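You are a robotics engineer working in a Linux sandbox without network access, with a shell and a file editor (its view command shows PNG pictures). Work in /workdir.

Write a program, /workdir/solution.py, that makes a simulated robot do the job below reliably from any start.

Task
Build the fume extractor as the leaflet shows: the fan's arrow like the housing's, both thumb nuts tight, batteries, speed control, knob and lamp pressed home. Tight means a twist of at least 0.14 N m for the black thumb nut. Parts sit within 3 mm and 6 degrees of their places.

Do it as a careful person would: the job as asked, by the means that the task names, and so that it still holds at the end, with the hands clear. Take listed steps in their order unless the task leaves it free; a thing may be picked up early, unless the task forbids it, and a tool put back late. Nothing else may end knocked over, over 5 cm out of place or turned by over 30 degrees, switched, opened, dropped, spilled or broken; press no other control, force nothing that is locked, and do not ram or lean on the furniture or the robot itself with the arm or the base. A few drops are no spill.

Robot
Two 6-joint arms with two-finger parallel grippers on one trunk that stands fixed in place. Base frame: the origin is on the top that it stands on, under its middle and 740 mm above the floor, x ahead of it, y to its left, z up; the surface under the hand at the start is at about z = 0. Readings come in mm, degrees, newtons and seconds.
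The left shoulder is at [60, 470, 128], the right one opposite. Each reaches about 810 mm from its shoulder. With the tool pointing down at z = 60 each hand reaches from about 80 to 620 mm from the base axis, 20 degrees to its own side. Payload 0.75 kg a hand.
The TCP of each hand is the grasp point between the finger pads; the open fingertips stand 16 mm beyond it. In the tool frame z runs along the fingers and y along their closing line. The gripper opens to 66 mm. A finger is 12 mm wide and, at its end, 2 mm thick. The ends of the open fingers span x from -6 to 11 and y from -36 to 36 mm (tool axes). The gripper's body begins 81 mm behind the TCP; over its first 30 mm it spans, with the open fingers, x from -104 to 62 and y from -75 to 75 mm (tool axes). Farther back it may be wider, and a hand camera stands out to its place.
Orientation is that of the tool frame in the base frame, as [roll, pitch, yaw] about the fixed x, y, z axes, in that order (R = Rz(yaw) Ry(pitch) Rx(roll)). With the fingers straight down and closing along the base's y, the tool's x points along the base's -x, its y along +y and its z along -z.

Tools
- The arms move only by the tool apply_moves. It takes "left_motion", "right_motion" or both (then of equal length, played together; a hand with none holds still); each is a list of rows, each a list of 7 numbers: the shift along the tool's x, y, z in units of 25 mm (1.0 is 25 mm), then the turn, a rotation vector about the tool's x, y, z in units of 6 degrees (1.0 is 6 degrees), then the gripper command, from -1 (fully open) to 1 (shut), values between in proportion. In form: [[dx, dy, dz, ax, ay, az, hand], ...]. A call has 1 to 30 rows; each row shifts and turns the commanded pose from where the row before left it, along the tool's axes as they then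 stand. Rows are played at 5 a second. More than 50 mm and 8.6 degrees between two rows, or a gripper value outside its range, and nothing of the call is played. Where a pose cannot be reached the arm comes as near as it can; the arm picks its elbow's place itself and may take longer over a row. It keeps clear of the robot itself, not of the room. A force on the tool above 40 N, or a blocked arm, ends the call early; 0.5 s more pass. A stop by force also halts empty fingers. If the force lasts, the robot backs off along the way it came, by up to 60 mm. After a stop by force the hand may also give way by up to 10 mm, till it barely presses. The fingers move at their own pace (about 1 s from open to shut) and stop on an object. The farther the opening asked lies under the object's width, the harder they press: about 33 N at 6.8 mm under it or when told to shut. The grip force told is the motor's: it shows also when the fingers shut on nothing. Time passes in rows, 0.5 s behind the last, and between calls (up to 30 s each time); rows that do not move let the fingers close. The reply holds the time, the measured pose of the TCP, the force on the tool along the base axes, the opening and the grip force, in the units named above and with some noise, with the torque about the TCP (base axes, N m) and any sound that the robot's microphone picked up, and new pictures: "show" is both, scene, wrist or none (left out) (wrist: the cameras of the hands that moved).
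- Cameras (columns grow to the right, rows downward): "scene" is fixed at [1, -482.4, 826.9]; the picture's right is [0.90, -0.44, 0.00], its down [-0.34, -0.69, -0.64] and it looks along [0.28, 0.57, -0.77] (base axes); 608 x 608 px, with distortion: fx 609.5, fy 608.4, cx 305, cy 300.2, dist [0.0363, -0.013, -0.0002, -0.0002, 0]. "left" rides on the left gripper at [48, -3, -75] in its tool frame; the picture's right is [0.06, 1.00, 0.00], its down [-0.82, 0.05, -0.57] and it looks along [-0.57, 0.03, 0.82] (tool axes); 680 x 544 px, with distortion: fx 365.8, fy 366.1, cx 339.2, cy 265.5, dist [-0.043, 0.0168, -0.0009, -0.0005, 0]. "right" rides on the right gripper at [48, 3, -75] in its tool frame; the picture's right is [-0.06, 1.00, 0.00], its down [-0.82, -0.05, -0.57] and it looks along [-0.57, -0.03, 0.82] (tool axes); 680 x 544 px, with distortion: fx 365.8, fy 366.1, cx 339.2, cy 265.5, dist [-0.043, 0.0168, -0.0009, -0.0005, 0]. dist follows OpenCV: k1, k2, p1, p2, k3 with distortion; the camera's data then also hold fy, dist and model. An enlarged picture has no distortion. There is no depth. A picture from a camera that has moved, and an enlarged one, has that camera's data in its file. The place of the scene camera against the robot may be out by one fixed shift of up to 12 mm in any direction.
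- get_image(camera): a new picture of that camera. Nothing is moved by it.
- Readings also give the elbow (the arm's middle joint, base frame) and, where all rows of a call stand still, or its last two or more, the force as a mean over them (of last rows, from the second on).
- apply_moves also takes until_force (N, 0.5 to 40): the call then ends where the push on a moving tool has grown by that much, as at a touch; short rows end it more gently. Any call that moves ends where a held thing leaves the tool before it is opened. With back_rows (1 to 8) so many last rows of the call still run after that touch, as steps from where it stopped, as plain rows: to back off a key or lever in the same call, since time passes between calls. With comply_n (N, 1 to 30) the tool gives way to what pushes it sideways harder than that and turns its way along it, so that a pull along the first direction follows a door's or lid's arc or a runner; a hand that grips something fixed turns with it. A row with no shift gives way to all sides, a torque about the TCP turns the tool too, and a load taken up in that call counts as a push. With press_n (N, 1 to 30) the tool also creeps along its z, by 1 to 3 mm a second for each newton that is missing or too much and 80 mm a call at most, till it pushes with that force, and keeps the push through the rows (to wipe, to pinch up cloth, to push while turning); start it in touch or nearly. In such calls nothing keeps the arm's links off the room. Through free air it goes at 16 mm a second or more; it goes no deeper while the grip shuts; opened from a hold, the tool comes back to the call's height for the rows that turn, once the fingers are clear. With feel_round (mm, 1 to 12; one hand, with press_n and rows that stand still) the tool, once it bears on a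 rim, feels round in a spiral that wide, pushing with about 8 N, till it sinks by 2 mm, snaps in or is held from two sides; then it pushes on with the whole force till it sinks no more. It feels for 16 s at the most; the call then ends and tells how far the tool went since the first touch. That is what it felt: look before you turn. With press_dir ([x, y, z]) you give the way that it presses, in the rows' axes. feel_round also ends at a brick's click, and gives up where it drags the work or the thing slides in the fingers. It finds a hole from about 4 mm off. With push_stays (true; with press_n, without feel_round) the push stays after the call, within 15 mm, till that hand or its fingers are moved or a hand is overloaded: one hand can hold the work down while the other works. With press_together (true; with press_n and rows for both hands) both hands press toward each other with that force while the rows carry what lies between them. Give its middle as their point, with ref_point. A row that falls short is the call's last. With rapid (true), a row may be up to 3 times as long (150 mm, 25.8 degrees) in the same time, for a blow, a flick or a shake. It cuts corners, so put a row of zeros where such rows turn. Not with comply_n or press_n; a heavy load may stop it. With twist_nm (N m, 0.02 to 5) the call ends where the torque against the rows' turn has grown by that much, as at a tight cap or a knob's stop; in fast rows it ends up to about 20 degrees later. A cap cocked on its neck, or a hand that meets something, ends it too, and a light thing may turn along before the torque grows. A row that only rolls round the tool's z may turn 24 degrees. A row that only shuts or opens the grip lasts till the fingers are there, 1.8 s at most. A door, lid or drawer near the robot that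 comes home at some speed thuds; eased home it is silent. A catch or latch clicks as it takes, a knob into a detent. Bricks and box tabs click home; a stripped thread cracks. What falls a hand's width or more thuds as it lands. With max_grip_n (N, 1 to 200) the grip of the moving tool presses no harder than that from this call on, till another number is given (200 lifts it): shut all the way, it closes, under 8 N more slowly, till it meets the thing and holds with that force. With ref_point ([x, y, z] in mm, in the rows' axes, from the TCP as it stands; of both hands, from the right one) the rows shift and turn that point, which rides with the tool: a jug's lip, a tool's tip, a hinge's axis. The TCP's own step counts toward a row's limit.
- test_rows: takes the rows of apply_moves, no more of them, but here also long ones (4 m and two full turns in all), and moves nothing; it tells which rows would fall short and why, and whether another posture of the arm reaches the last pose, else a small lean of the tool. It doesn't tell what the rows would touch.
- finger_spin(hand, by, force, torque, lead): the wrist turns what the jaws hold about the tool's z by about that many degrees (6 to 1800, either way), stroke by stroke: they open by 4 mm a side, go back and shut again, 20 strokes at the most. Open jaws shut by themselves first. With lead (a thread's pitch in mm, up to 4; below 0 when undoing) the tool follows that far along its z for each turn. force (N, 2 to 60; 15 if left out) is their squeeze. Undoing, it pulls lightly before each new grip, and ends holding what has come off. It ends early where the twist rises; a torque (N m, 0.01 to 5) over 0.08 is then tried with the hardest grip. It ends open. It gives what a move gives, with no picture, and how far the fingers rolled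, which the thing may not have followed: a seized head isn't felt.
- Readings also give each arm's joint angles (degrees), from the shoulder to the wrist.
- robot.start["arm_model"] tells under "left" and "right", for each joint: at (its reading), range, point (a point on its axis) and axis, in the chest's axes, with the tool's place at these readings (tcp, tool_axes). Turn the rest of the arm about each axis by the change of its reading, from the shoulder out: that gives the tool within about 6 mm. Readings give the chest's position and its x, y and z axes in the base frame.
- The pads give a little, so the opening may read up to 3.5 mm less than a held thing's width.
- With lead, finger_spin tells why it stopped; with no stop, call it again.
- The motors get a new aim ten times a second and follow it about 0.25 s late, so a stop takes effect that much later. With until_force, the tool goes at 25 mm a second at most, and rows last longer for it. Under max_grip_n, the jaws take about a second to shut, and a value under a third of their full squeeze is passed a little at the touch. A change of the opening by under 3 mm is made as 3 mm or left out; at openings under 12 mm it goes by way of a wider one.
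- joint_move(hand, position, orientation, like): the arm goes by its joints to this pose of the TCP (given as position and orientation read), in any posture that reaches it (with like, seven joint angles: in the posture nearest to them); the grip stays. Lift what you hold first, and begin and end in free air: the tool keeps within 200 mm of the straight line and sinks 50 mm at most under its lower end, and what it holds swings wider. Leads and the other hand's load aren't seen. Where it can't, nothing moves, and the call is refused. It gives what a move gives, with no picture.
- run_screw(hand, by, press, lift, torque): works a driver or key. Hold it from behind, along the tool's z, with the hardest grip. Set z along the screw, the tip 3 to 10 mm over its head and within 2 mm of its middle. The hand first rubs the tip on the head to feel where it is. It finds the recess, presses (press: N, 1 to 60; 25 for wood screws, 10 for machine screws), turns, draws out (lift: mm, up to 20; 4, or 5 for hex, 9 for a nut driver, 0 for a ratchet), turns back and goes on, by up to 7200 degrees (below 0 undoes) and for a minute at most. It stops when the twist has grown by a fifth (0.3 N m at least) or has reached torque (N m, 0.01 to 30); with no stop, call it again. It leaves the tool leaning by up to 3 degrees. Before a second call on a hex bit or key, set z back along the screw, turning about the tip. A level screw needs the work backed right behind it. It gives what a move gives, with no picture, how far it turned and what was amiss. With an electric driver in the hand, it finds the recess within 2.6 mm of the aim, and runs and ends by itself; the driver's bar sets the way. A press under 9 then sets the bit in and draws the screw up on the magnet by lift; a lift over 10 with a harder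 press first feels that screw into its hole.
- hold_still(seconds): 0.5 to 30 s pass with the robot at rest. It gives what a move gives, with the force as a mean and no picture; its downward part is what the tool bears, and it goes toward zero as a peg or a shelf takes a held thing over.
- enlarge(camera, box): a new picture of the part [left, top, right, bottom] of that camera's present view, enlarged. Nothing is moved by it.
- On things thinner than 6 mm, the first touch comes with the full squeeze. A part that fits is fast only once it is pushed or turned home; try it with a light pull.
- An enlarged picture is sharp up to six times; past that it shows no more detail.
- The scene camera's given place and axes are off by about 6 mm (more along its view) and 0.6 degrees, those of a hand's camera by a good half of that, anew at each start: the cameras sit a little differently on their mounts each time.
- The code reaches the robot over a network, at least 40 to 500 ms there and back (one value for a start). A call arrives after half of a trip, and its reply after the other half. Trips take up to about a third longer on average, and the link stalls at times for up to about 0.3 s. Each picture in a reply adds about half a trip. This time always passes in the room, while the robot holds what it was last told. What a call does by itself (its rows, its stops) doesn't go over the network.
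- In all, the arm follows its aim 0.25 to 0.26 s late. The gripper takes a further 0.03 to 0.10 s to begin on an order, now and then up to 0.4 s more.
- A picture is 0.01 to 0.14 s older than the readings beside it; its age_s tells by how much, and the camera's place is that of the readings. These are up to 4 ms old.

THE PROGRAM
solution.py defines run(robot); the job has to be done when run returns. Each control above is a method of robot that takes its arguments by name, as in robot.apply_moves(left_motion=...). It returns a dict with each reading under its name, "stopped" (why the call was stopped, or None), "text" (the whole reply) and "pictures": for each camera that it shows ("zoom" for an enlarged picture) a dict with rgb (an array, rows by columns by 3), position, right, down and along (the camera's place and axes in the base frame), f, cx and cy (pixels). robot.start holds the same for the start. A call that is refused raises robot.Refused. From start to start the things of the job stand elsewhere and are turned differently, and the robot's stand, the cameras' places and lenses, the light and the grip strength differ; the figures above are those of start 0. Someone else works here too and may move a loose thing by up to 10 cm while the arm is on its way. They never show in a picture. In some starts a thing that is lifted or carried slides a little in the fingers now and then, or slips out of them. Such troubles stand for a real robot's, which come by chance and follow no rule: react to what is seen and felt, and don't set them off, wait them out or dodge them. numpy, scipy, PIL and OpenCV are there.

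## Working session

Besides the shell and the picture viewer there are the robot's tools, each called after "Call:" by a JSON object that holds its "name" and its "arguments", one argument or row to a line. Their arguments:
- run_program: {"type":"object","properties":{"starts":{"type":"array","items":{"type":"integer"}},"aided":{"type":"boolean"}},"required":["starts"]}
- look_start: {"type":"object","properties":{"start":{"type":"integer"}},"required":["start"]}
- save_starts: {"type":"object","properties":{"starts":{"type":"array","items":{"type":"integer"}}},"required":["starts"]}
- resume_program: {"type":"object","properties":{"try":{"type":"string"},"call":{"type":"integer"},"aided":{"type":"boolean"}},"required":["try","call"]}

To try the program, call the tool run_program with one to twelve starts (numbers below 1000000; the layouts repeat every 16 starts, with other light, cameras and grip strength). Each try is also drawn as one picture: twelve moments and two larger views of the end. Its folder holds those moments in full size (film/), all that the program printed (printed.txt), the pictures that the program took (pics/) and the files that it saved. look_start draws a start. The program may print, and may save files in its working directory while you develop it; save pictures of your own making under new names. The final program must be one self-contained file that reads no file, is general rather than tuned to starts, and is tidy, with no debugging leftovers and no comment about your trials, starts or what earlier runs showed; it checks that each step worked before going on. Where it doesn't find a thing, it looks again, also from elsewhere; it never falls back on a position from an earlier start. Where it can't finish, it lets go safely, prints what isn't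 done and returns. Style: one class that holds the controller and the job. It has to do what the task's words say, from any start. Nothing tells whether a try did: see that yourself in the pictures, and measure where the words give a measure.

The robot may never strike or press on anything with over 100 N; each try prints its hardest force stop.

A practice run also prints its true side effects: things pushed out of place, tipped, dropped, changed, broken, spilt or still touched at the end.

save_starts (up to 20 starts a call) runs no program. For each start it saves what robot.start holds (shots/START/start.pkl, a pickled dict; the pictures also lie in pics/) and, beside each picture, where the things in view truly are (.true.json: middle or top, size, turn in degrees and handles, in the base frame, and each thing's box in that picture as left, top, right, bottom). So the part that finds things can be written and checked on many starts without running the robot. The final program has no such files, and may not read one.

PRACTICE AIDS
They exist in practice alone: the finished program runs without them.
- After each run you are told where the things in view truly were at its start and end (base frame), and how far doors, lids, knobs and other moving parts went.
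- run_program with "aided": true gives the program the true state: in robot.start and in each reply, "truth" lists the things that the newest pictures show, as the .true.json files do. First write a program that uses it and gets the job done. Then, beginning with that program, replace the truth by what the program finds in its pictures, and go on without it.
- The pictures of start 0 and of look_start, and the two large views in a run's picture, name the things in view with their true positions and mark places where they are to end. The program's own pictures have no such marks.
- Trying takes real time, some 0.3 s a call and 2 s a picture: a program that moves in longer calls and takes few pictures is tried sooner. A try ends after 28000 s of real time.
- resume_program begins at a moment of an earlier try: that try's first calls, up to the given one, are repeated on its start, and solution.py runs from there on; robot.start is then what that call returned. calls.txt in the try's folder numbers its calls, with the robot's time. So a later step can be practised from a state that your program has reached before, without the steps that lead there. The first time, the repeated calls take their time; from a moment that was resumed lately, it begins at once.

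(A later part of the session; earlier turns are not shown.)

```bash
cd /workdir; cat src/50_arm.py src/55_room.py src/60_motion.py
```

```text
# ---------------------------------------------------------------- the arm
# Joint vectors have six angles. At zero the arm points straight up; poses are given from the shoulder.

ELBOW, FOREARM, HAND = np.array([59.5, 0.0, 300.0]), 300.0, 199.7
LOWEST, HIGHEST = np.array([-120.0, -85, 18, -150, 18, -169]), np.array([120.0, 66, 165, 150, 122, 169])


def about(axis, angles):
    """Rotations about the x, y or z axis (0, 1 or 2) for an array of angles."""
    result = np.zeros(np.shape(angles) + (3, 3))
    a, b = (axis + 1) % 3, (axis + 2) % 3
    result[..., axis, axis] = 1
    result[..., a, a] = result[..., b, b] = np.cos(angles * RAD)
    result[..., b, a] = np.sin(angles * RAD)
    result[..., a, b] = -result[..., b, a]
    return result


def links(q):
    """The places of the elbow and the wrist, and the tool's pose."""
    upper = about(2, q[..., 0]) @ about(1, q[..., 1])
    lower = upper @ about(1, q[..., 2])
    elbow = upper @ ELBOW
    wrist = elbow + FOREARM * lower[..., 2]
    tool = np.zeros(q.shape[:-1] + (4, 4))
    tool[..., :3, :3] = lower @ about(2, q[..., 3]) @ about(1, q[..., 4]) @ about(2, q[..., 5])
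    tool[..., :3, 3], tool[..., 3, 3] = wrist + HAND * tool[..., :3, 2], 1
    return elbow, wrist, tool


def forward(q):
    return links(np.asarray(q, float))[2]


def backward(tool):
    """The joints for tool poses, with the elbow up; out of reach, the arm is stretched toward them."""
    wrist = tool[..., :3, 3] - HAND * tool[..., :3, 2]
    upper, slant = np.linalg.norm(ELBOW), np.arctan2(ELBOW[0], ELBOW[2])
    bend = np.arccos(np.clip(((wrist ** 2).sum(-1) - upper ** 2 - FOREARM ** 2) / (2 * upper * FOREARM), -1, 1))
    lean = (np.arctan2(np.hypot(wrist[..., 0], wrist[..., 1]), wrist[..., 2])
            - np.arctan2(FOREARM * np.sin(bend), upper + FOREARM * np.cos(bend)))
    heading = np.arctan2(wrist[..., 1], wrist[..., 0])
    rest = np.swapaxes(about(2, heading / RAD) @ about(1, (lean + bend) / RAD), -1, -2) @ tool[..., :3, :3]
    return np.stack([heading, lean - slant, bend + slant, np.arctan2(rest[..., 1, 2], rest[..., 0, 2]),
                     np.arccos(np.clip(rest[..., 2, 2], -1, 1)), np.arctan2(rest[..., 2, 1], -rest[..., 2, 0])],
                    -1) / RAD


def leeway(q):
    """How many degrees the tightest joint has left. The upper arm may not lean far back over the table's ends."""
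    aside = ELBOW[2] * np.minimum(np.sin(q[..., 1] * RAD), 0) * np.sin(q[..., 0] * RAD)
    return np.minimum(np.minimum(q - LOWEST, HIGHEST - q).min(-1), (90 - np.abs(aside)) / 3)


def differences(a, b, pivots):
    """The steps that nudge each of the poses b onto the poses a."""
    change = a @ np.linalg.inv(b)
    shifts = np.einsum("nij,nj->ni", change[:, :3, :3], pivots) + change[:, :3, 3] - pivots
    return np.c_[shifts, Rotation.from_matrix(change[:, :3, :3]).as_rotvec() / RAD]


def jacobian(shoulder, q, pivot):
    """The nudge of the tool about a pivot for one degree of each joint."""
    tools = shoulder @ forward(q + 0.01 * np.eye(6))
    return differences(tools, (shoulder @ forward(q))[None], np.tile(pivot, (6, 1))).T / 0.01


def rows_between(tools, grip):
    """The rows for apply_moves that lead from each tool pose to the next; long steps are divided."""
    gaps = differences(tools[1:], tools[:-1], tools[:-1, :3, 3])
    counts = 1 + np.linalg.norm(gaps.reshape(-1, 2, 3), axis=2) // [49.5, 8.5]
    tools = np.array([nudged(tool, gap * share) for tool, gap, count in zip(tools, gaps, counts.max(1))
                      for share in np.arange(count) / count] + [tools[-1]])
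    steps = np.linalg.inv(tools[:-1]) @ tools[1:]
    turns = Rotation.from_matrix(steps[:, :3, :3]).as_rotvec() / RAD
    return np.c_[steps[:, :3, 3] / 25, turns / 6, np.full(len(steps), grip)].tolist()


def paced(path, speed, turning=7.5):
    """Points along a dense joint path, one for each row, at up to speed mm a row and easing in and out."""
    tools = forward(path)
    steps = differences(tools[1:], tools[:-1], tools[:-1, :3, 3])
    need = np.maximum(np.linalg.norm(steps[:, :3], axis=1) / speed, np.linalg.norm(steps[:, 3:], axis=1) / turning)
    need = np.r_[0, np.cumsum(np.maximum(need, np.abs(np.diff(path, axis=0)).max(1) / 9) + 1e-9)]
    count = int(np.ceil(need[-1] + 1.4)) if need[-1] > 1 else 1
    rates = np.minimum(1, np.minimum(np.arange(count) + 1, 0.8 * (count - np.arange(count)) - 0.3) / 1.6)
    marks = np.cumsum(rates) / rates.sum() * need[-1]
    return np.stack([np.interp(marks, need, path[:, joint]) for joint in range(6)], 1)


# A calibration holds nudges of the shoulder and of the camera's mount, and for each joint the error of its
# reading: a fixed part, a part that follows the load, and the play in the way that it last turned.
CALIBRATION_SPREAD = np.array([[20, 20, 0.6, 0.1, 0.1, 1], [2.5, 2.5, 2.5, 0.35, 0.35, 0.35], [1, 1, 1, 3, 1.5, 3],
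                               [0.01, 0.4, 0.4, 0.4, 0.4, 0.01], [0.05, 0.05, 0.05, 0.2, 0.2, 0.1]])
SLACK_SPREAD = np.array([0.04, 0.05, 0.06, 0.12, 0.1, 0.1])


def loads(q):
    """For each joint, a figure for the weight that it bears, about zero in the middle of the work area."""
    elbow, wrist, tool = links(q)
    forearm = (wrist - elbow) / FOREARM
    hang = np.cross(Z, tool[..., :3, 2])
    out = np.hypot(forearm[..., 0], forearm[..., 1])
    return np.stack([0 * out, np.hypot(wrist[..., 0], wrist[..., 1]) / 300 - 1.3, out - 0.9,
                     (hang * forearm).sum(-1), (hang * unit(np.cross(forearm, tool[..., :3, 2]))).sum(-1), 0 * out], -1)


def reading_error(calibration, q, way):
    return calibration[2] + calibration[3] * loads(q) + calibration[4] * way


def camera_poses(arm, calibration, q, way):
    return (nudged(arm.rough_shoulder, calibration[0]) @ forward(q + reading_error(calibration, q, way))
            @ nudged(arm.rough_mount, calibration[1]))


def calibrate(arm):
    """Fits an arm's calibration to all its sightings of the site; what the last one leaves over is slack."""
    q, way, cameras, pivots, whiteners = (np.array([getattr(s, key) for s in arm.sightings])
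                                          for key in ("q", "way", "camera", "pivot", "whitener"))

    def misses(calibration):
        steps = differences(cameras, camera_poses(arm, calibration, q, way), pivots)
        return np.einsum("nij,nj->ni", whiteners, steps)

    values = arm.calibration / CALIBRATION_SPREAD
    for _ in range(3):
        now = misses(values * CALIBRATION_SPREAD)
        trust = 1 / np.sqrt(1 + (now ** 2).sum(1, keepdims=True) / 40)
        slopes = np.stack([((now - misses((values + step) * CALIBRATION_SPREAD)) * trust).ravel() / 1e-3
                           for step in 1e-3 * np.eye(values.size).reshape(-1, *values.shape)], 1)
        values = values + np.linalg.solve(slopes.T @ slopes + np.eye(values.size),
                                          slopes.T @ (now * trust).ravel() - values.ravel()).reshape(values.shape)
    arm.calibration = values * CALIBRATION_SPREAD
    arm.shoulder = nudged(arm.rough_shoulder, arm.calibration[0])
    arm.mount = nudged(arm.rough_mount, arm.calibration[1])
    last = arm.sightings[-1]
    arm.slack = SLACK_SPREAD ** 2 * ((last.whitener @ last.jacobian).T @ misses(arm.calibration)[-1])


# ---------------------------------------------------------------- room to move

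MAP_ORIGIN, MAP_SIZE = np.array([-560.0, -720.0]), np.array([960, 1440])
MARGINS, HEADROOM = (1, 2, 6, 12), np.array([0.5, 2.0, 4.0, 10.0])


def height_maps(pieces):
    """The heights of the pieces on a grid of 1 mm, widened by each of the margins. Walls are kept farther off
    at work than on the way, so that there is always a way out."""
    heights = np.zeros(MAP_SIZE[::-1], np.float32)
    for piece in sorted(pieces, key=lambda p: p.corners[:, 2].max()):
        outline = np.round(hull(piece.corners[:, :2] - MAP_ORIGIN) * 16).astype(np.int32)
        cv2.fillConvexPoly(heights, outline, float(piece.corners[:, 2].max()), shift=4)
    walls = heights * (heights > 400)

    def widened(layer, by):
        return cv2.dilate(layer, cv2.getStructuringElement(cv2.MORPH_ELLIPSE, (2 * by + 1,) * 2))
    return np.stack([np.maximum(widened(heights - walls, m), widened(walls, 10 * (m < 12))) for m in MARGINS])


def heights_at(maps, classes, points):
    cells = np.clip(np.round(points[..., :2] - MAP_ORIGIN), 0, MAP_SIZE - 1).astype(np.int32)
    return maps[classes, cells[..., 1], cells[..., 0]]


def clearance(maps, tools, points, classes):
    """For each tool pose, how far the lowest of the points that ride with it stays above its margin."""
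    result = np.zeros(len(tools))
    for start in range(0, len(tools), 2000):
        some = tools[start:start + 2000].astype(np.float32)
        placed = np.swapaxes(some[:, :3, :3] @ points.T.astype(np.float32) + some[:, :3, 3:], 1, 2)
        result[start:start + 2000] = (placed[..., 2] - heights_at(maps, classes, placed) - HEADROOM[classes]).min(1)
    return result


def raised(q, by, count=8):
    """A path that lifts the tool: straight up where the arm reaches, else from the shoulder."""
    path = backward(np.array([shifted(forward(q), Z * height) for height in np.linspace(0, by, count)]))
    if leeway(path).min() >= min(0, leeway(q) - 1e-6):
        return path
    return np.linspace(q, q - np.eye(6)[1] * by / np.linalg.norm(forward(q)[:2, 3]) / RAD, count)


def spiral(attempt):
    """The small sideways offset for an attempt at a seat; the first two have none."""
    return turn(Z * 137.5 * attempt) @ X * 0.5 * np.sqrt(max(attempt - 1, 0))


# ---------------------------------------------------------------- the controller and the job

OPEN, MOVE_COST = 66.0, 40.0
# A joint stops short of its aim by a sag and, in the way that it turns, by its friction; both grow with its load.
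LAG = np.array([[0, -0.9, -0.45, 0, -0.04, 0], [0.31, 0.55, 0.38, 0.13, 0.1, 0.3]]).T
LAG_PER_LOAD = np.array([[0, -0.93, -0.6, -0.48, -0.28, 0], [0, 0.43, 0, 0, 0, 0]]).T
LAG_SCATTER = np.array([0.09, 0.11, 0.18, 0.1, 0.18, 0.17])
STIFFNESS = np.array([50.0, 200, 200, 55, 100, 15])
PARK = np.array([0.0, -38, 118, 0, 100, 0])


class Trouble(Exception):
    """A step did not go as planned."""


class Lost(Trouble):
    """A part is not where it was taken to be."""

    def __init__(self, text, part):
        super().__init__(text)
        self.part = part


class Builder:
    """Builds the fume extractor. All poses are in the site frame, as the hands' cameras measure it."""

    def __init__(self, robot):
        self.robot = robot
        self.random = np.random.default_rng(0)
        self.arms = [self.make_arm(side, robot.start) for side in ("left", "right")]
        self.parts, self.views, self.furniture, self.heard = [], [], [], []
        self.cached_maps = (None, None)
        self.take(robot.start)

    # ------------------------------------------------------------ readings

    @staticmethod
    def measured(side, reply):
        return pose(reply[side + "_position"],
                    Rotation.from_euler("xyz", reply[side + "_orientation"], degrees=True).as_matrix())

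    def make_arm(self, side, start):
        base = pose(np.add(start["chest position"], start["arm_model"][side]["point"][1]))
        mount = inverse(self.measured(side, start)) @ make_view(start["pictures"][side]).at
        return Record(side=side, base=base, rough_shoulder=base, shoulder=base, rough_mount=mount, mount=mount,
                      calibration=np.zeros_like(CALIBRATION_SPREAD), sightings=[], slack=np.zeros(6), way=np.zeros(6),
                      aim=None, opening=OPEN, held=None, lag=LAG.copy(),
                      doubt=np.tile(np.diag([0.12, 0.08]) ** 2, (6, 1, 1)))

    def take(self, reply):
        for arm in self.arms:
            arm.read = backward(inverse(arm.base) @ self.measured(arm.side, reply))
            arm.width, arm.force = reply[arm.side + "_gripper_width"], np.array(reply[arm.side + "_force"])
        self.heard += [line for line in reply["text"].splitlines() if line.startswith("heard")]
        return reply

    @staticmethod
    def joints(arm):
        return arm.read + reading_error(arm.calibration, arm.read, arm.way) + arm.slack

    def tool(self, arm):
        return arm.shoulder @ forward(self.joints(arm))

    @staticmethod
    def joints_for(arm, tools):
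        return backward(inverse(arm.shoulder) @ tools)

    # ------------------------------------------------------------ moving

    def regain_aim(self, arm):
        """Rows count from the commanded pose; where that is not known, this sets it to where the arm is."""
        if arm.aim is None:
            arm.aim = arm.read + self.lag(arm, arm.read, 0)
            tool = arm.base @ forward(arm.aim)
            angles = Rotation.from_matrix(tool[:3, :3]).as_euler("xyz", degrees=True)
            self.take(self.robot.joint_move(hand=arm.side, position=tool[:3, 3].tolist(), orientation=angles.tolist(),
                                            like=self.reply_angles(arm)))

    @staticmethod
    def reply_angles(arm):
        signs = [-1, 1, 1, -1, 1, -1] if arm.side == "left" else 1
        return np.insert(arm.read * signs, 2, 0).tolist()

    def send(self, arm, aims, **options):
        """Plays one row for each set of joint aims."""
        self.regain_aim(arm)
        rows = rows_between(forward(np.vstack([arm.aim, aims])), 1 - 2 * arm.opening / OPEN)
        for start in range(0, len(rows), 30):
            reply = self.take(self.robot.apply_moves(**{arm.side + "_motion": rows[start:start + 30]}, **options))
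            if reply["stopped"]:
                break
        arm.aim = None if reply["stopped"] or "press_n" in options else aims[-1]
        if arm.held and arm.opening == 0 and abs(arm.width - arm.held.reading) > 2.5:
            raise Lost(f"the {arm.held.part.kind.name} slipped out of the fingers", arm.held.part)
        return reply

    @staticmethod
    def lag(arm, q, push):
        sag, friction = (arm.lag + LAG_PER_LOAD * loads(q)[:, None]).T
        return sag + push * np.maximum(friction, 0.06)

    def follow(self, arm, path, still=1, learn=True, press=None, **options):
        """Leads the joints along a path, with each motor's aim set ahead by its lag. Press is a wrench for the
        tool to exert at each point of the path."""
        self.regain_aim(arm)
        start = anchor = self.joints(arm)
        push, aims = np.zeros(6), []
        for i, q in enumerate(path):
            moving = np.abs(q - anchor) > 0.015
            push, anchor = np.where(moving, np.sign(q - anchor), push), np.where(moving, q, anchor)
            arm.way = np.where(push != 0, push, arm.way)
            aims.append(q - reading_error(arm.calibration, q, arm.way) - arm.slack + self.lag(arm, q, push))
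            if press is not None:
                slopes = jacobian(arm.shoulder, q, carry(arm.shoulder @ forward(q), PAD))
                aims[-1] += (press[i] * np.repeat([1e-3 / RAD, 1], 3)) @ slopes / STIFFNESS / RAD
        reply = self.send(arm, np.array(aims + aims[-1:] * still), **options)
        if learn and press is None and not reply["stopped"]:
            self.learn_lag(arm, push, np.abs(path[-1] - start))
        return reply

    def learn_lag(self, arm, push, travel):
        """A Kalman filter tracks each joint's sag and friction."""
        drift = min(0.1, 0.012 + 0.002 * travel[:5].sum())
        surprise = np.clip(arm.aim - arm.read - self.lag(arm, arm.read, push), -0.5, 0.5)
        for joint in range(6):
            doubt = arm.doubt[joint] + np.diag([drift, 0.4 * drift]) ** 2
            if push[joint]:
                effect = np.array([1.0, push[joint]])
                gain = doubt @ effect / (effect @ doubt @ effect + LAG_SCATTER[joint] ** 2)
                arm.lag[joint] += gain * surprise[joint]
                doubt = doubt - np.outer(gain, effect @ doubt)
            arm.doubt[joint] = doubt
        arm.lag = np.clip(arm.lag, LAG - [0.8, 0.25], LAG + [0.8, 0.4])

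    def glide(self, arm, goal, speed=20.0, start=None, **options):
        """Moves the tool along a straight line."""
        start = self.tool(arm) if start is None else start
        step = difference(goal, start)
        path = self.joints_for(arm, np.array([nudged(start, step * share) for share in np.linspace(0, 1, 25)]))
        if leeway(path).min() < -5:
            raise Trouble("a straight move is out of reach")
        return self.follow(arm, paced(path, speed), **options)

    def settle(self, arm, goal, point=None, within=0.5, tries=5):
        """Corrects the tool's pose till a point that rides with it is within so many mm of its place."""
        point = goal[:3, 3] if point is None else point
        for attempt in range(tries + 1):
            miss = difference(self.tool(arm), goal, point)
            size = np.linalg.norm(miss * [1, 1, 0.5, 0.8, 0.8, 0.5])
            if size < within or attempt == tries:
                return size
            self.glide(arm, goal, 10.0, still=0)

    def set_opening(self, arm, opening, rows=1, **options):
        self.regain_aim(arm)
        arm.opening = float(np.clip(opening, 0, OPEN))
        return self.send(arm, np.tile(arm.aim, (rows, 1)), **options)

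    def maps(self, without=None, seats=()):
        """Height maps of all that stands on the table but for one part, and of what is to be in some seats."""
        things = [(part.kind, part.pose) for part in self.parts if part is not without and part.pose is not None]
        things += [(kind, pose(place)) for kind, place in seats]
        key = [where.tobytes() for _, where in things]
        if key != self.cached_maps[0]:
            pieces = [moved(piece, where) for kind, where in things for piece in kind.form.pieces]
            self.cached_maps = (key, height_maps([*SITE.pieces, *self.furniture, *pieces]))
        return self.cached_maps[1]

    def headroom(self, arm, path):
        """For each set of joints, how far the gripper and its load stay above the widest margin."""
        points = gripper_points(round(max(arm.width, arm.opening)))[0]
        if arm.held:
            points = np.vstack([points, carry(arm.held.in_hand, arm.held.part.kind.form.points[::5])])
        return clearance(self.maps(), arm.shoulder @ forward(path), points, np.full(len(points), 3))

    def route(self, arm, start, goal):
        """A free way between two sets of joints: up as far as needed and across, by a detour if need be; and down."""
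        def free(*stops):
            path = np.vstack([np.linspace(a, b, 12 + int(np.abs(a - b).max() / 2)) for a, b in zip(stops, stops[1:])])
            return path if self.headroom(arm, path).min() >= 0 else None

        ups, downs = ([path for path in (raised(q, by) for by in (0, 15, 30, 50, 75, 105, 140, 190, 250))
                       if leeway(path[-1]) > -6 and self.headroom(arm, path[-1:])[0] >= 0] for q in (start, goal))
        pairs = sorted(itertools.product(range(len(ups)), range(len(downs))), key=lambda p: sum(p) + max(p) / 9)
        middle = (start + goal) / 2
        detours = self.random.uniform([middle[0] - 35, -15, 45, -35, 65, -100],
                                      [middle[0] + 35, 30, 105, 35, 110, 100], (60, 6))
        detours = sorted(detours[(self.headroom(arm, detours) > 10) & (leeway(detours) > 0)],
                         key=lambda q: np.linalg.norm(q - middle))
        for via in [[]] + [[q] for q in detours]:
            for i, j in pairs[::-len(pairs) // 5] if via and pairs else pairs:
                across = free(ups[i][-1], *via, downs[j][-1])
                if across is not None:
                    return np.vstack([ups[i], across]), downs[j][::-1]
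        raise Trouble("there is no free way for the arm")

    def travel(self, arm, goal, speed=44.0):
        self.regain_aim(arm)
        start = self.joints(arm)
        if np.abs(goal - start).max() > 25:
            arm.slack = np.zeros(6)
        for path, pace in zip(self.route(arm, start, goal), (speed, 18.0)):
            if np.abs(path[-1] - path[0]).max() > 0.01 and self.follow(arm, paced(path, pace))["stopped"]:
                raise Trouble("the arm was stopped on its way")

    def parked(self, arm):
        return np.abs(self.joints(arm) - PARK)[:3].max() < 8

    def use(self, arm):
        """Makes room for an arm by parking the other one."""
        for other in self.arms:
            if other is not arm and not self.parked(other):
                self.travel(other, PARK)
        return arm
```

```bash
cd /workdir; cat src/70_looking.py src/75_inventory.py src/80_planning.py
```

```text
    # ------------------------------------------------------------ looking

    def bodies(self, without=None):
        return FIXED + [(part.kind.form, part.pose) for part in self.parts
                        if part is not without and part.pose is not None]

    def look(self, arm):
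        """Takes a picture with a hand's camera, finds the camera's pose from the site and learns from that."""
        self.regain_aim(arm)
        view = make_view(self.send(arm, arm.aim[None], show="wrist")["pictures"][arm.side])
        tool = self.tool(arm)
        view.at, pivot = tool @ arm.mount, tool[:3, 3]
        fingers = finger_shape(arm.held.width if arm.held else arm.width)
        view.blockers = [(fingers, tool)] + ([(arm.held.part.kind.form, tool @ arm.held.in_hand)] if arm.held else [])
        others = self.bodies()[1:]
        if len(arm.sightings) < 4:
            wide = len(arm.sightings) < 2
            starts = sweep(view, SITE, np.eye(4), others, 70 if wide else 25, (-5, -2.5, 0, 2.5, 5) if wide else (0,),
                           (0.96, 1, 1.04) if wide else (1,))
            result = max((fit([view], SITE, start, [10, 10, 10, 2, 2, 2], others, pivot=pivot, reaches=(8, 5, 3))
                          for start in [np.eye(4), *starts]), key=lambda r: r.score)
        else:
            result = fit([view], SITE, np.eye(4), [1.5, 1.5, 1.5, 0.3, 0.3, 0.3], others, pivot=pivot, reaches=(6, 3))
        view.score = result.score
        if result.score > 0.35 and result.count > 40:
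            view.at = inverse(result.pose) @ view.at
            slopes = jacobian(arm.shoulder, self.joints(arm), pivot)
            spread = (np.linalg.inv(result.information * min(1, 100 / result.count) + 1e-3 * np.eye(6))
                      + slopes @ np.diag(SLACK_SPREAD ** 2) @ slopes.T)
            arm.sightings.append(Record(q=arm.read, way=arm.way, camera=view.at, pivot=pivot, jacobian=slopes,
                                        whitener=np.linalg.inv(np.linalg.cholesky(spread))))
            calibrate(arm)
        view.tool = view.at @ inverse(arm.mount)
        view.blockers = [(fingers, view.tool)]
        return view

    def outlooks(self, arm, target=None, distance=(230, 340), slant=(0, 28), count=1500):
        """Random joint sets from which a hand's camera looks down at a target, or anywhere at the work area."""
        draw = self.random.uniform
        targets = np.c_[draw(-280, 160, count), draw(-400, 400, count), np.zeros(count)] if target is None else target
        looking = about(2, draw(0, 360, count)) @ about(1, 180 - np.sqrt(draw(*np.square(slant), count)))
        tools = np.tile(np.eye(4), (count, 1, 1))
        tools[:, :3, :3] = looking @ about(2, draw(0, 360, count)) @ about(1, np.full(count, 14.0))
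        tools[:, :3, 3] = (targets - looking[..., 2] * draw(*distance, count)[:, None]
                           - tools[:, :3, :3] @ arm.mount[:3, 3])
        q = self.joints_for(arm, tools)
        q = q[(leeway(q) > 4) & (np.abs(q[:, 3]) < 70)]
        q = q[self.headroom(arm, q) > (12 if len(arm.sightings) > 2 else 35)]
        return q[clearance(self.maps(), arm.shoulder @ forward(q), *gripper_points(OPEN)) > 0]

    def effort(self, arm, q):
        """About how many seconds it takes to get to each set of joints."""
        return (np.abs(q - self.joints(arm)) / [25, 25, 30, 38, 38, 38]).max(-1)

    def look_at(self, target, unlike=(), part=None, arms=None, **limits):
        """Looks at a place from nearby, with nothing in between, and from another side than earlier views did."""
        choices = []
        for arm in arms or self.arms:
            options = self.outlooks(arm, target, **limits)
            cameras = arm.shoulder @ forward(options) @ arm.mount
            rays = cameras[:, :3, 3] - target
            novelty = np.min([np.linalg.norm(unit(rays) - unit(view.at[:3, 3] - target), axis=1)
                              + 0.2 * np.linalg.norm(cameras[:, :3, 0] - view.at[:3, 0], axis=1) for view in unlike]
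                             + [np.full(len(options), 0.9)], 0)
            hidden = sum(cast(self.bodies(part), target + 0.5 * corner, rays)[0] < 1
                         for corner in circle(part.kind.radius, 4, count=5)) if part else 0
            costs = self.effort(arm, options) - 10 * novelty + 4 * hidden + 5 * self.parked(arm)
            choices += [(costs.min(), arm, options[costs.argmin()])] if len(options) else []
        if not choices:
            raise Trouble("a place can't be looked at")
        _, arm, q = min(choices, key=lambda choice: choice[0])
        arm.opening = OPEN
        self.travel(self.use(arm), q)
        return self.look(arm)

    def in_sight(self, view, places):
        rays = places - view.at[:3, 3]
        seen = (np.linalg.norm(rays, axis=1) < 430) & (unit(rays)[:, 2] < -0.7)
        seen[seen] = unhidden(view, places[seen], self.bodies(), 25)
        return seen

    def scan(self, arm, places, need, count):
        """Looks from where most of the places that need a look are in sight; returns the views."""
        views, lens, fingers = [], self.views[-1], finger_shape(OPEN + 6)
        for _ in range(count):
            arm.opening = OPEN
            options = self.outlooks(arm, count=700)[:90]
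            tools = arm.shoulder @ forward(options)
            gains = np.array([need @ self.in_sight(Record(**{**vars(lens), "at": tool @ arm.mount,
                                                             "blockers": [(fingers, tool)]}), places) for tool in tools])
            if gains.max() < 14:
                break
            self.travel(self.use(arm), options[(gains / (6 + self.effort(arm, options))).argmax()])
            views.append(self.look(arm))
            need[self.in_sight(views[-1], places)] *= 0.25
        return views

    def survey(self):
        """Finds the site, calibrates both arms on it and takes pictures of the whole work area."""
        site = rough_site(make_view(self.robot.start["pictures"]["scene"]))
        for arm in self.arms:
            arm.shoulder = arm.rough_shoulder = inverse(site) @ arm.base
        stands = [(inverse(site)[:3, 3], 60, 700)] + [(arm.shoulder[:3, 3], 110, 190) for arm in self.arms]
        self.furniture = [lathe([(radius, 0), (radius, top)], "black", *place[:2]) for place, radius, top in stands]
        self.furniture += [box(205 + 15 * i, 400, -330, 330, 0, 30 * (i + 1), "white") for i in range(10)]
        self.furniture += [box(-100, 200, -640, BOARD.y0 - 30, 0, 90, "blue")]
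        self.furniture += [box(-560, 400, y + 118 * np.sign(y), 720 * np.sign(y), 0, 900, "white")
                           for y in (arm.shoulder[1, 3] for arm in self.arms)]
        unseen = [box(-330, 200, -420, 420, 0, 105, "black")]
        self.furniture += unseen
        places = np.array([(x, y, 15.0) for x in range(-300, 191, 25) for y in range(-410, 411, 25)])
        need = np.ones(len(places))
        for arm in self.arms[::-1]:
            views = []
            while len(arm.sightings) < 3:
                if len(views) > 7:
                    raise Trouble("the housing was not found")
                views.append(self.look_at(np.array([-30.0, 0, 30]), views, arms=[arm], distance=(280, 380), slant=(0, 40)))
                need[self.in_sight(views[-1], places)] *= 0.4
            self.views += views
            self.views += self.scan(arm, places, need, 7)
        self.furniture = self.furniture[:-len(unseen)]
        self.cached_maps = (None, None)


    # ------------------------------------------------------------ keeping track of the parts

    def inventory(self):
        """Finds the parts: first those that stand in the holders, then the loose ones."""
        self.parts = [Record(kind=kind, pose=None, fitted=False, views=[]) for kind, _ in STEPS]
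        for kind, (x, y, _) in zip((FAN, CARBON, PLEATED, FLEECE, GRILLE, GRILLE), HOLDERS):
            next(part for part in self.parts if part.kind is kind and part.pose is None).pose = pose((x, y, HOLDER_FLOOR))
        for part in [part for part in self.parts if part.pose is not None]:
            others = self.bodies(part)
            views = views_of(self.views, part.kind, carry(part.pose, part.kind.middle) + 20 * Z, others, 3)
            result = judged(views, part.kind, part.pose, others, [1, 1, 0.5, 1, 1, 1], (4, 3)) if views else None
            part.pose, part.views = (result.pose, views) if result and result.quality > 0.25 else (None, [])
        order = [LID, PLEATED, CARBON, BATTERY, LAMP, KNOB, FAN, FLEECE, CONTROL, GRILLE, NUT]
        for part in sorted(self.parts, key=lambda part: order.index(part.kind)):
            if part.pose is None:
                self.find_in(self.views, part)

    def find_in(self, views, part):
        """Searches views for a part; a doubtful find has to be borne out by a closer look."""
        others = self.bodies(part)
        for result in search(views, part.kind, others)[:3]:
            part.pose = result.pose
            part.views = views_of(views, part.kind, carry(part.pose, part.kind.middle), others, 3)
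            if result.quality > 0.5 or result.quality > 0.15 and self.examine(part):
                return True
        part.pose, part.views = None, []
        return False

    def examine(self, part, count=2):
        """Measures a loose part's pose anew from nearby; tells whether it is there."""
        place, others, views = carry(part.pose, part.kind.middle), self.bodies(part), []
        for _ in range(count):
            views.append(self.look_at(place, views, part, distance=np.add((130, 200), part.kind.radius), slant=(0, 35)))
        starts = [part.pose]
        for view in views:
            view.novel = ~explained(view, others)
            starts += guesses(view, part.kind, place, 2)
        result = max((locate(views, part.kind, start, others, (12, 6, 3)) for start in starts), key=lambda r: r.quality)
        if result.quality > 0.38:
            part.pose, part.views = result.pose, views
        return result.quality > 0.38

    def recover(self, part, place):
        """Looks for a part around the place where it was last known, then farther and farther from there."""
        part.pose, views = None, []
        places = np.array([(x, y, 15.0) for x in range(-300, 191, 25) for y in range(-410, 411, 25)])
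        for radius in (130, 260, 900, 900):
            need = 1.0 * (np.linalg.norm((places - place)[:, :2], axis=1) < radius)
            for arm in sorted(self.arms, key=lambda arm: np.linalg.norm(arm.shoulder[:3, 3] - place)):
                fresh = self.scan(arm, places, need, 3 if radius < 200 else 6)
                views += fresh
                if fresh and self.find_in(views, part):
                    return
        raise Trouble(f"the {part.kind.name} can't be found")

    def read_arrow(self, part):
        """Makes sure which way round the fan lies, from its arrow and the label on its hub."""
        place, others = carry(part.pose, part.kind.middle), self.bodies(part)
        for _ in range(5):
            part.pose, lead = arrow_turn(part.views, part.kind, part.pose, others)
            if lead > 40:
                return
            part.views.append(self.look_at(place, part.views, part, distance=(170, 260), slant=(25, 60)))

    # ------------------------------------------------------------ planning

    def awkwardness(self, arm, tools, openings, maps, rise=30.0):
        """A cost for each tool pose: infinite if the arm can't get there or the gripper has no room."""
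        low, high = self.joints_for(arm, tools), self.joints_for(arm, shifted(tools, Z * rise))
        spare = np.where(np.abs(high - low).max(1) < 70, np.minimum(leeway(low), leeway(high)), -1)
        room = np.full(len(tools), -1.0)
        for opening in set(openings):
            some = (openings == opening) & (spare > 1)
            room[some] = sum(share * clearance(maps, tools[some], *gripper_points(opening + more)).clip(-99, 6)
                             for more, share in ((0, 0.75), (9, 0.02)))
        cost = (3 * (np.arccos(-tools[:, 2, 2].clip(-1, 1)) / (30 * RAD)) ** 2 + 40 / np.maximum(spare, 1)
                + 12 / (1 + np.maximum(room, 0)) + (low[:, 3] / 45) ** 2 + (low[:, 5] / 110) ** 2)
        return np.where(room > 0, cost, np.inf)

    def easiest(self, paths, opening, maps):
        """Of some paths of the tool, the easiest one with the arm for it; None if there is none."""
        tools = paths.reshape(-1, 4, 4)
        costs = np.array([
            self.awkwardness(arm, tools, np.full(len(tools), opening), maps).reshape(paths.shape[:2]).max(1)
            + np.where(np.ptp(self.joints_for(arm, paths)[..., 5], axis=1) < 180, 0, np.inf) for arm in self.arms])
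        side, path = np.unravel_index(costs.argmin(), costs.shape)
        return Record(arm=self.arms[side], tools=paths[path], cost=costs.min()) if np.isfinite(costs.min()) else None

    def grasps_at(self, arm, kind, where, maps, seating=False, wanted=True):
        """For each grasp of a part at a pose: its cost (infinite if it can't be done) and the tool's pose."""
        costs, best = np.full(len(kind.tools), np.inf), np.zeros((len(kind.tools), 4, 4))
        lies = where @ kind.twins
        up = np.einsum("tj,gjk->tgk", lies[:, 2, :3], kind.tools[:, :3, :3])
        steepest = 3 if seating and kind is NUT else 66
        twin, grasp = np.nonzero((np.abs(up[..., 1]) < 0.42) & (up[..., 2] < -np.cos(steepest * RAD)) & wanted)
        tools = lies[twin] @ kind.tools[grasp]
        cost = kind.costs[grasp] + 60 * np.abs(tools[:, 2, 1]) + self.awkwardness(
            arm, tools, kind.widths[grasp] + (4 if seating else 7), maps, kind.entry + 3 if seating else 30)
        for i in np.argsort(-cost):
            costs[grasp[i]], best[grasp[i]] = cost[i], tools[i]
        return costs, best

    @staticmethod
    def free_spots(kind, maps, count=14):
        """Places on flat ground with room for a part, spread over the work area."""
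        grid = np.stack(np.meshgrid(np.arange(-300.0, 150, 5), np.arange(-400.0, 400, 5)), -1)
        flat = (np.abs(heights_at(maps, 1, grid) - ground_level(grid)) < 1) & (
            np.abs(inside_board(grid[..., 0], grid[..., 1])) > 5)
        room = ndimage.distance_transform_edt(flat) * 5 - kind.radius
        worth = np.where(room > 4, np.minimum(room, 35) - np.abs(grid[..., 1]) / 20, -np.inf)
        spots = []
        while len(spots) < count and worth.max() > -np.inf:
            spots.append(grid.reshape(-1, 2)[worth.argmax()])
            worth[np.linalg.norm(grid - spots[-1], axis=-1) < 70] = -np.inf
        return spots

    def plan(self, part, step, whim=0.0, aside=False):
        """The first move of the easiest way to get a part to the seat of a step, directly or by setting it down
        between. A move aside always sets it down. Whim varies the choice after a failure."""
        kind, seat = part.kind, pose(STEPS[step][1])
        now, later = self.maps(part), self.maps(part, STEPS[:step] if aside else ())
        poses = [part.pose, seat]
        tables = [[self.grasps_at(arm, kind, part.pose, now) for arm in self.arms],
                  [self.grasps_at(arm, kind, seat, later, True) for arm in self.arms]]
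        bias = whim * self.random.random((len(self.arms), len(kind.tools)))
        costs = np.array([[cost for cost, _ in row] for row in tables]) + bias
        if np.isfinite(costs[0].min()) and (aside or (costs[0] + costs[1]).min() > MOVE_COST + 25):
            rests = [spin @ rest for rest in kind.rests[:kind.stands]
                     for spin in spins(360 if kind.round and abs(rest[2, 2]) > 0.99 else 30)]
            poses += [set_down(kind, rest, spot) for spot in self.free_spots(kind, later) for rest in rests]
            wanted = (kind.costs == 0) | (costs[0].min(0) < costs[0].min() + 6) | np.isfinite(costs[1]).any(0)
            tables += [[self.grasps_at(arm, kind, where, later, wanted=wanted) for arm in self.arms]
                       for where in poses[2:]]
            costs = np.array([[cost for cost, _ in row] for row in tables]) + bias
        rest_of_way = np.where(np.arange(len(poses)) == 1, 0, np.inf)
        for _ in range(4):
            onward = (costs + rest_of_way[:, None, None])[1:]
            totals = costs + onward.min(0) + MOVE_COST
            rest_of_way[2:] = totals[2:].min((1, 2))
        onward[0] += np.inf if aside else 0
        totals = costs[0] + onward.min(0)
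        if not np.isfinite(totals.min()):
            return None
        side, grasp = np.unravel_index(totals.argmin(), totals.shape)
        target = 1 + onward[:, side, grasp].argmin()
        pick, place = (tables[i][side][1][grasp] for i in (0, target))
        return Record(cost=totals.min(), arm=self.arms[side], part=part, width=kind.widths[grasp], pick=pick,
                      seating=target == 1, goal=place @ inverse(pick) @ part.pose)

    def within_grasp(self, part, maps):
        return min(self.grasps_at(arm, part.kind, part.pose, maps)[0].min() for arm in self.arms) < 30
```

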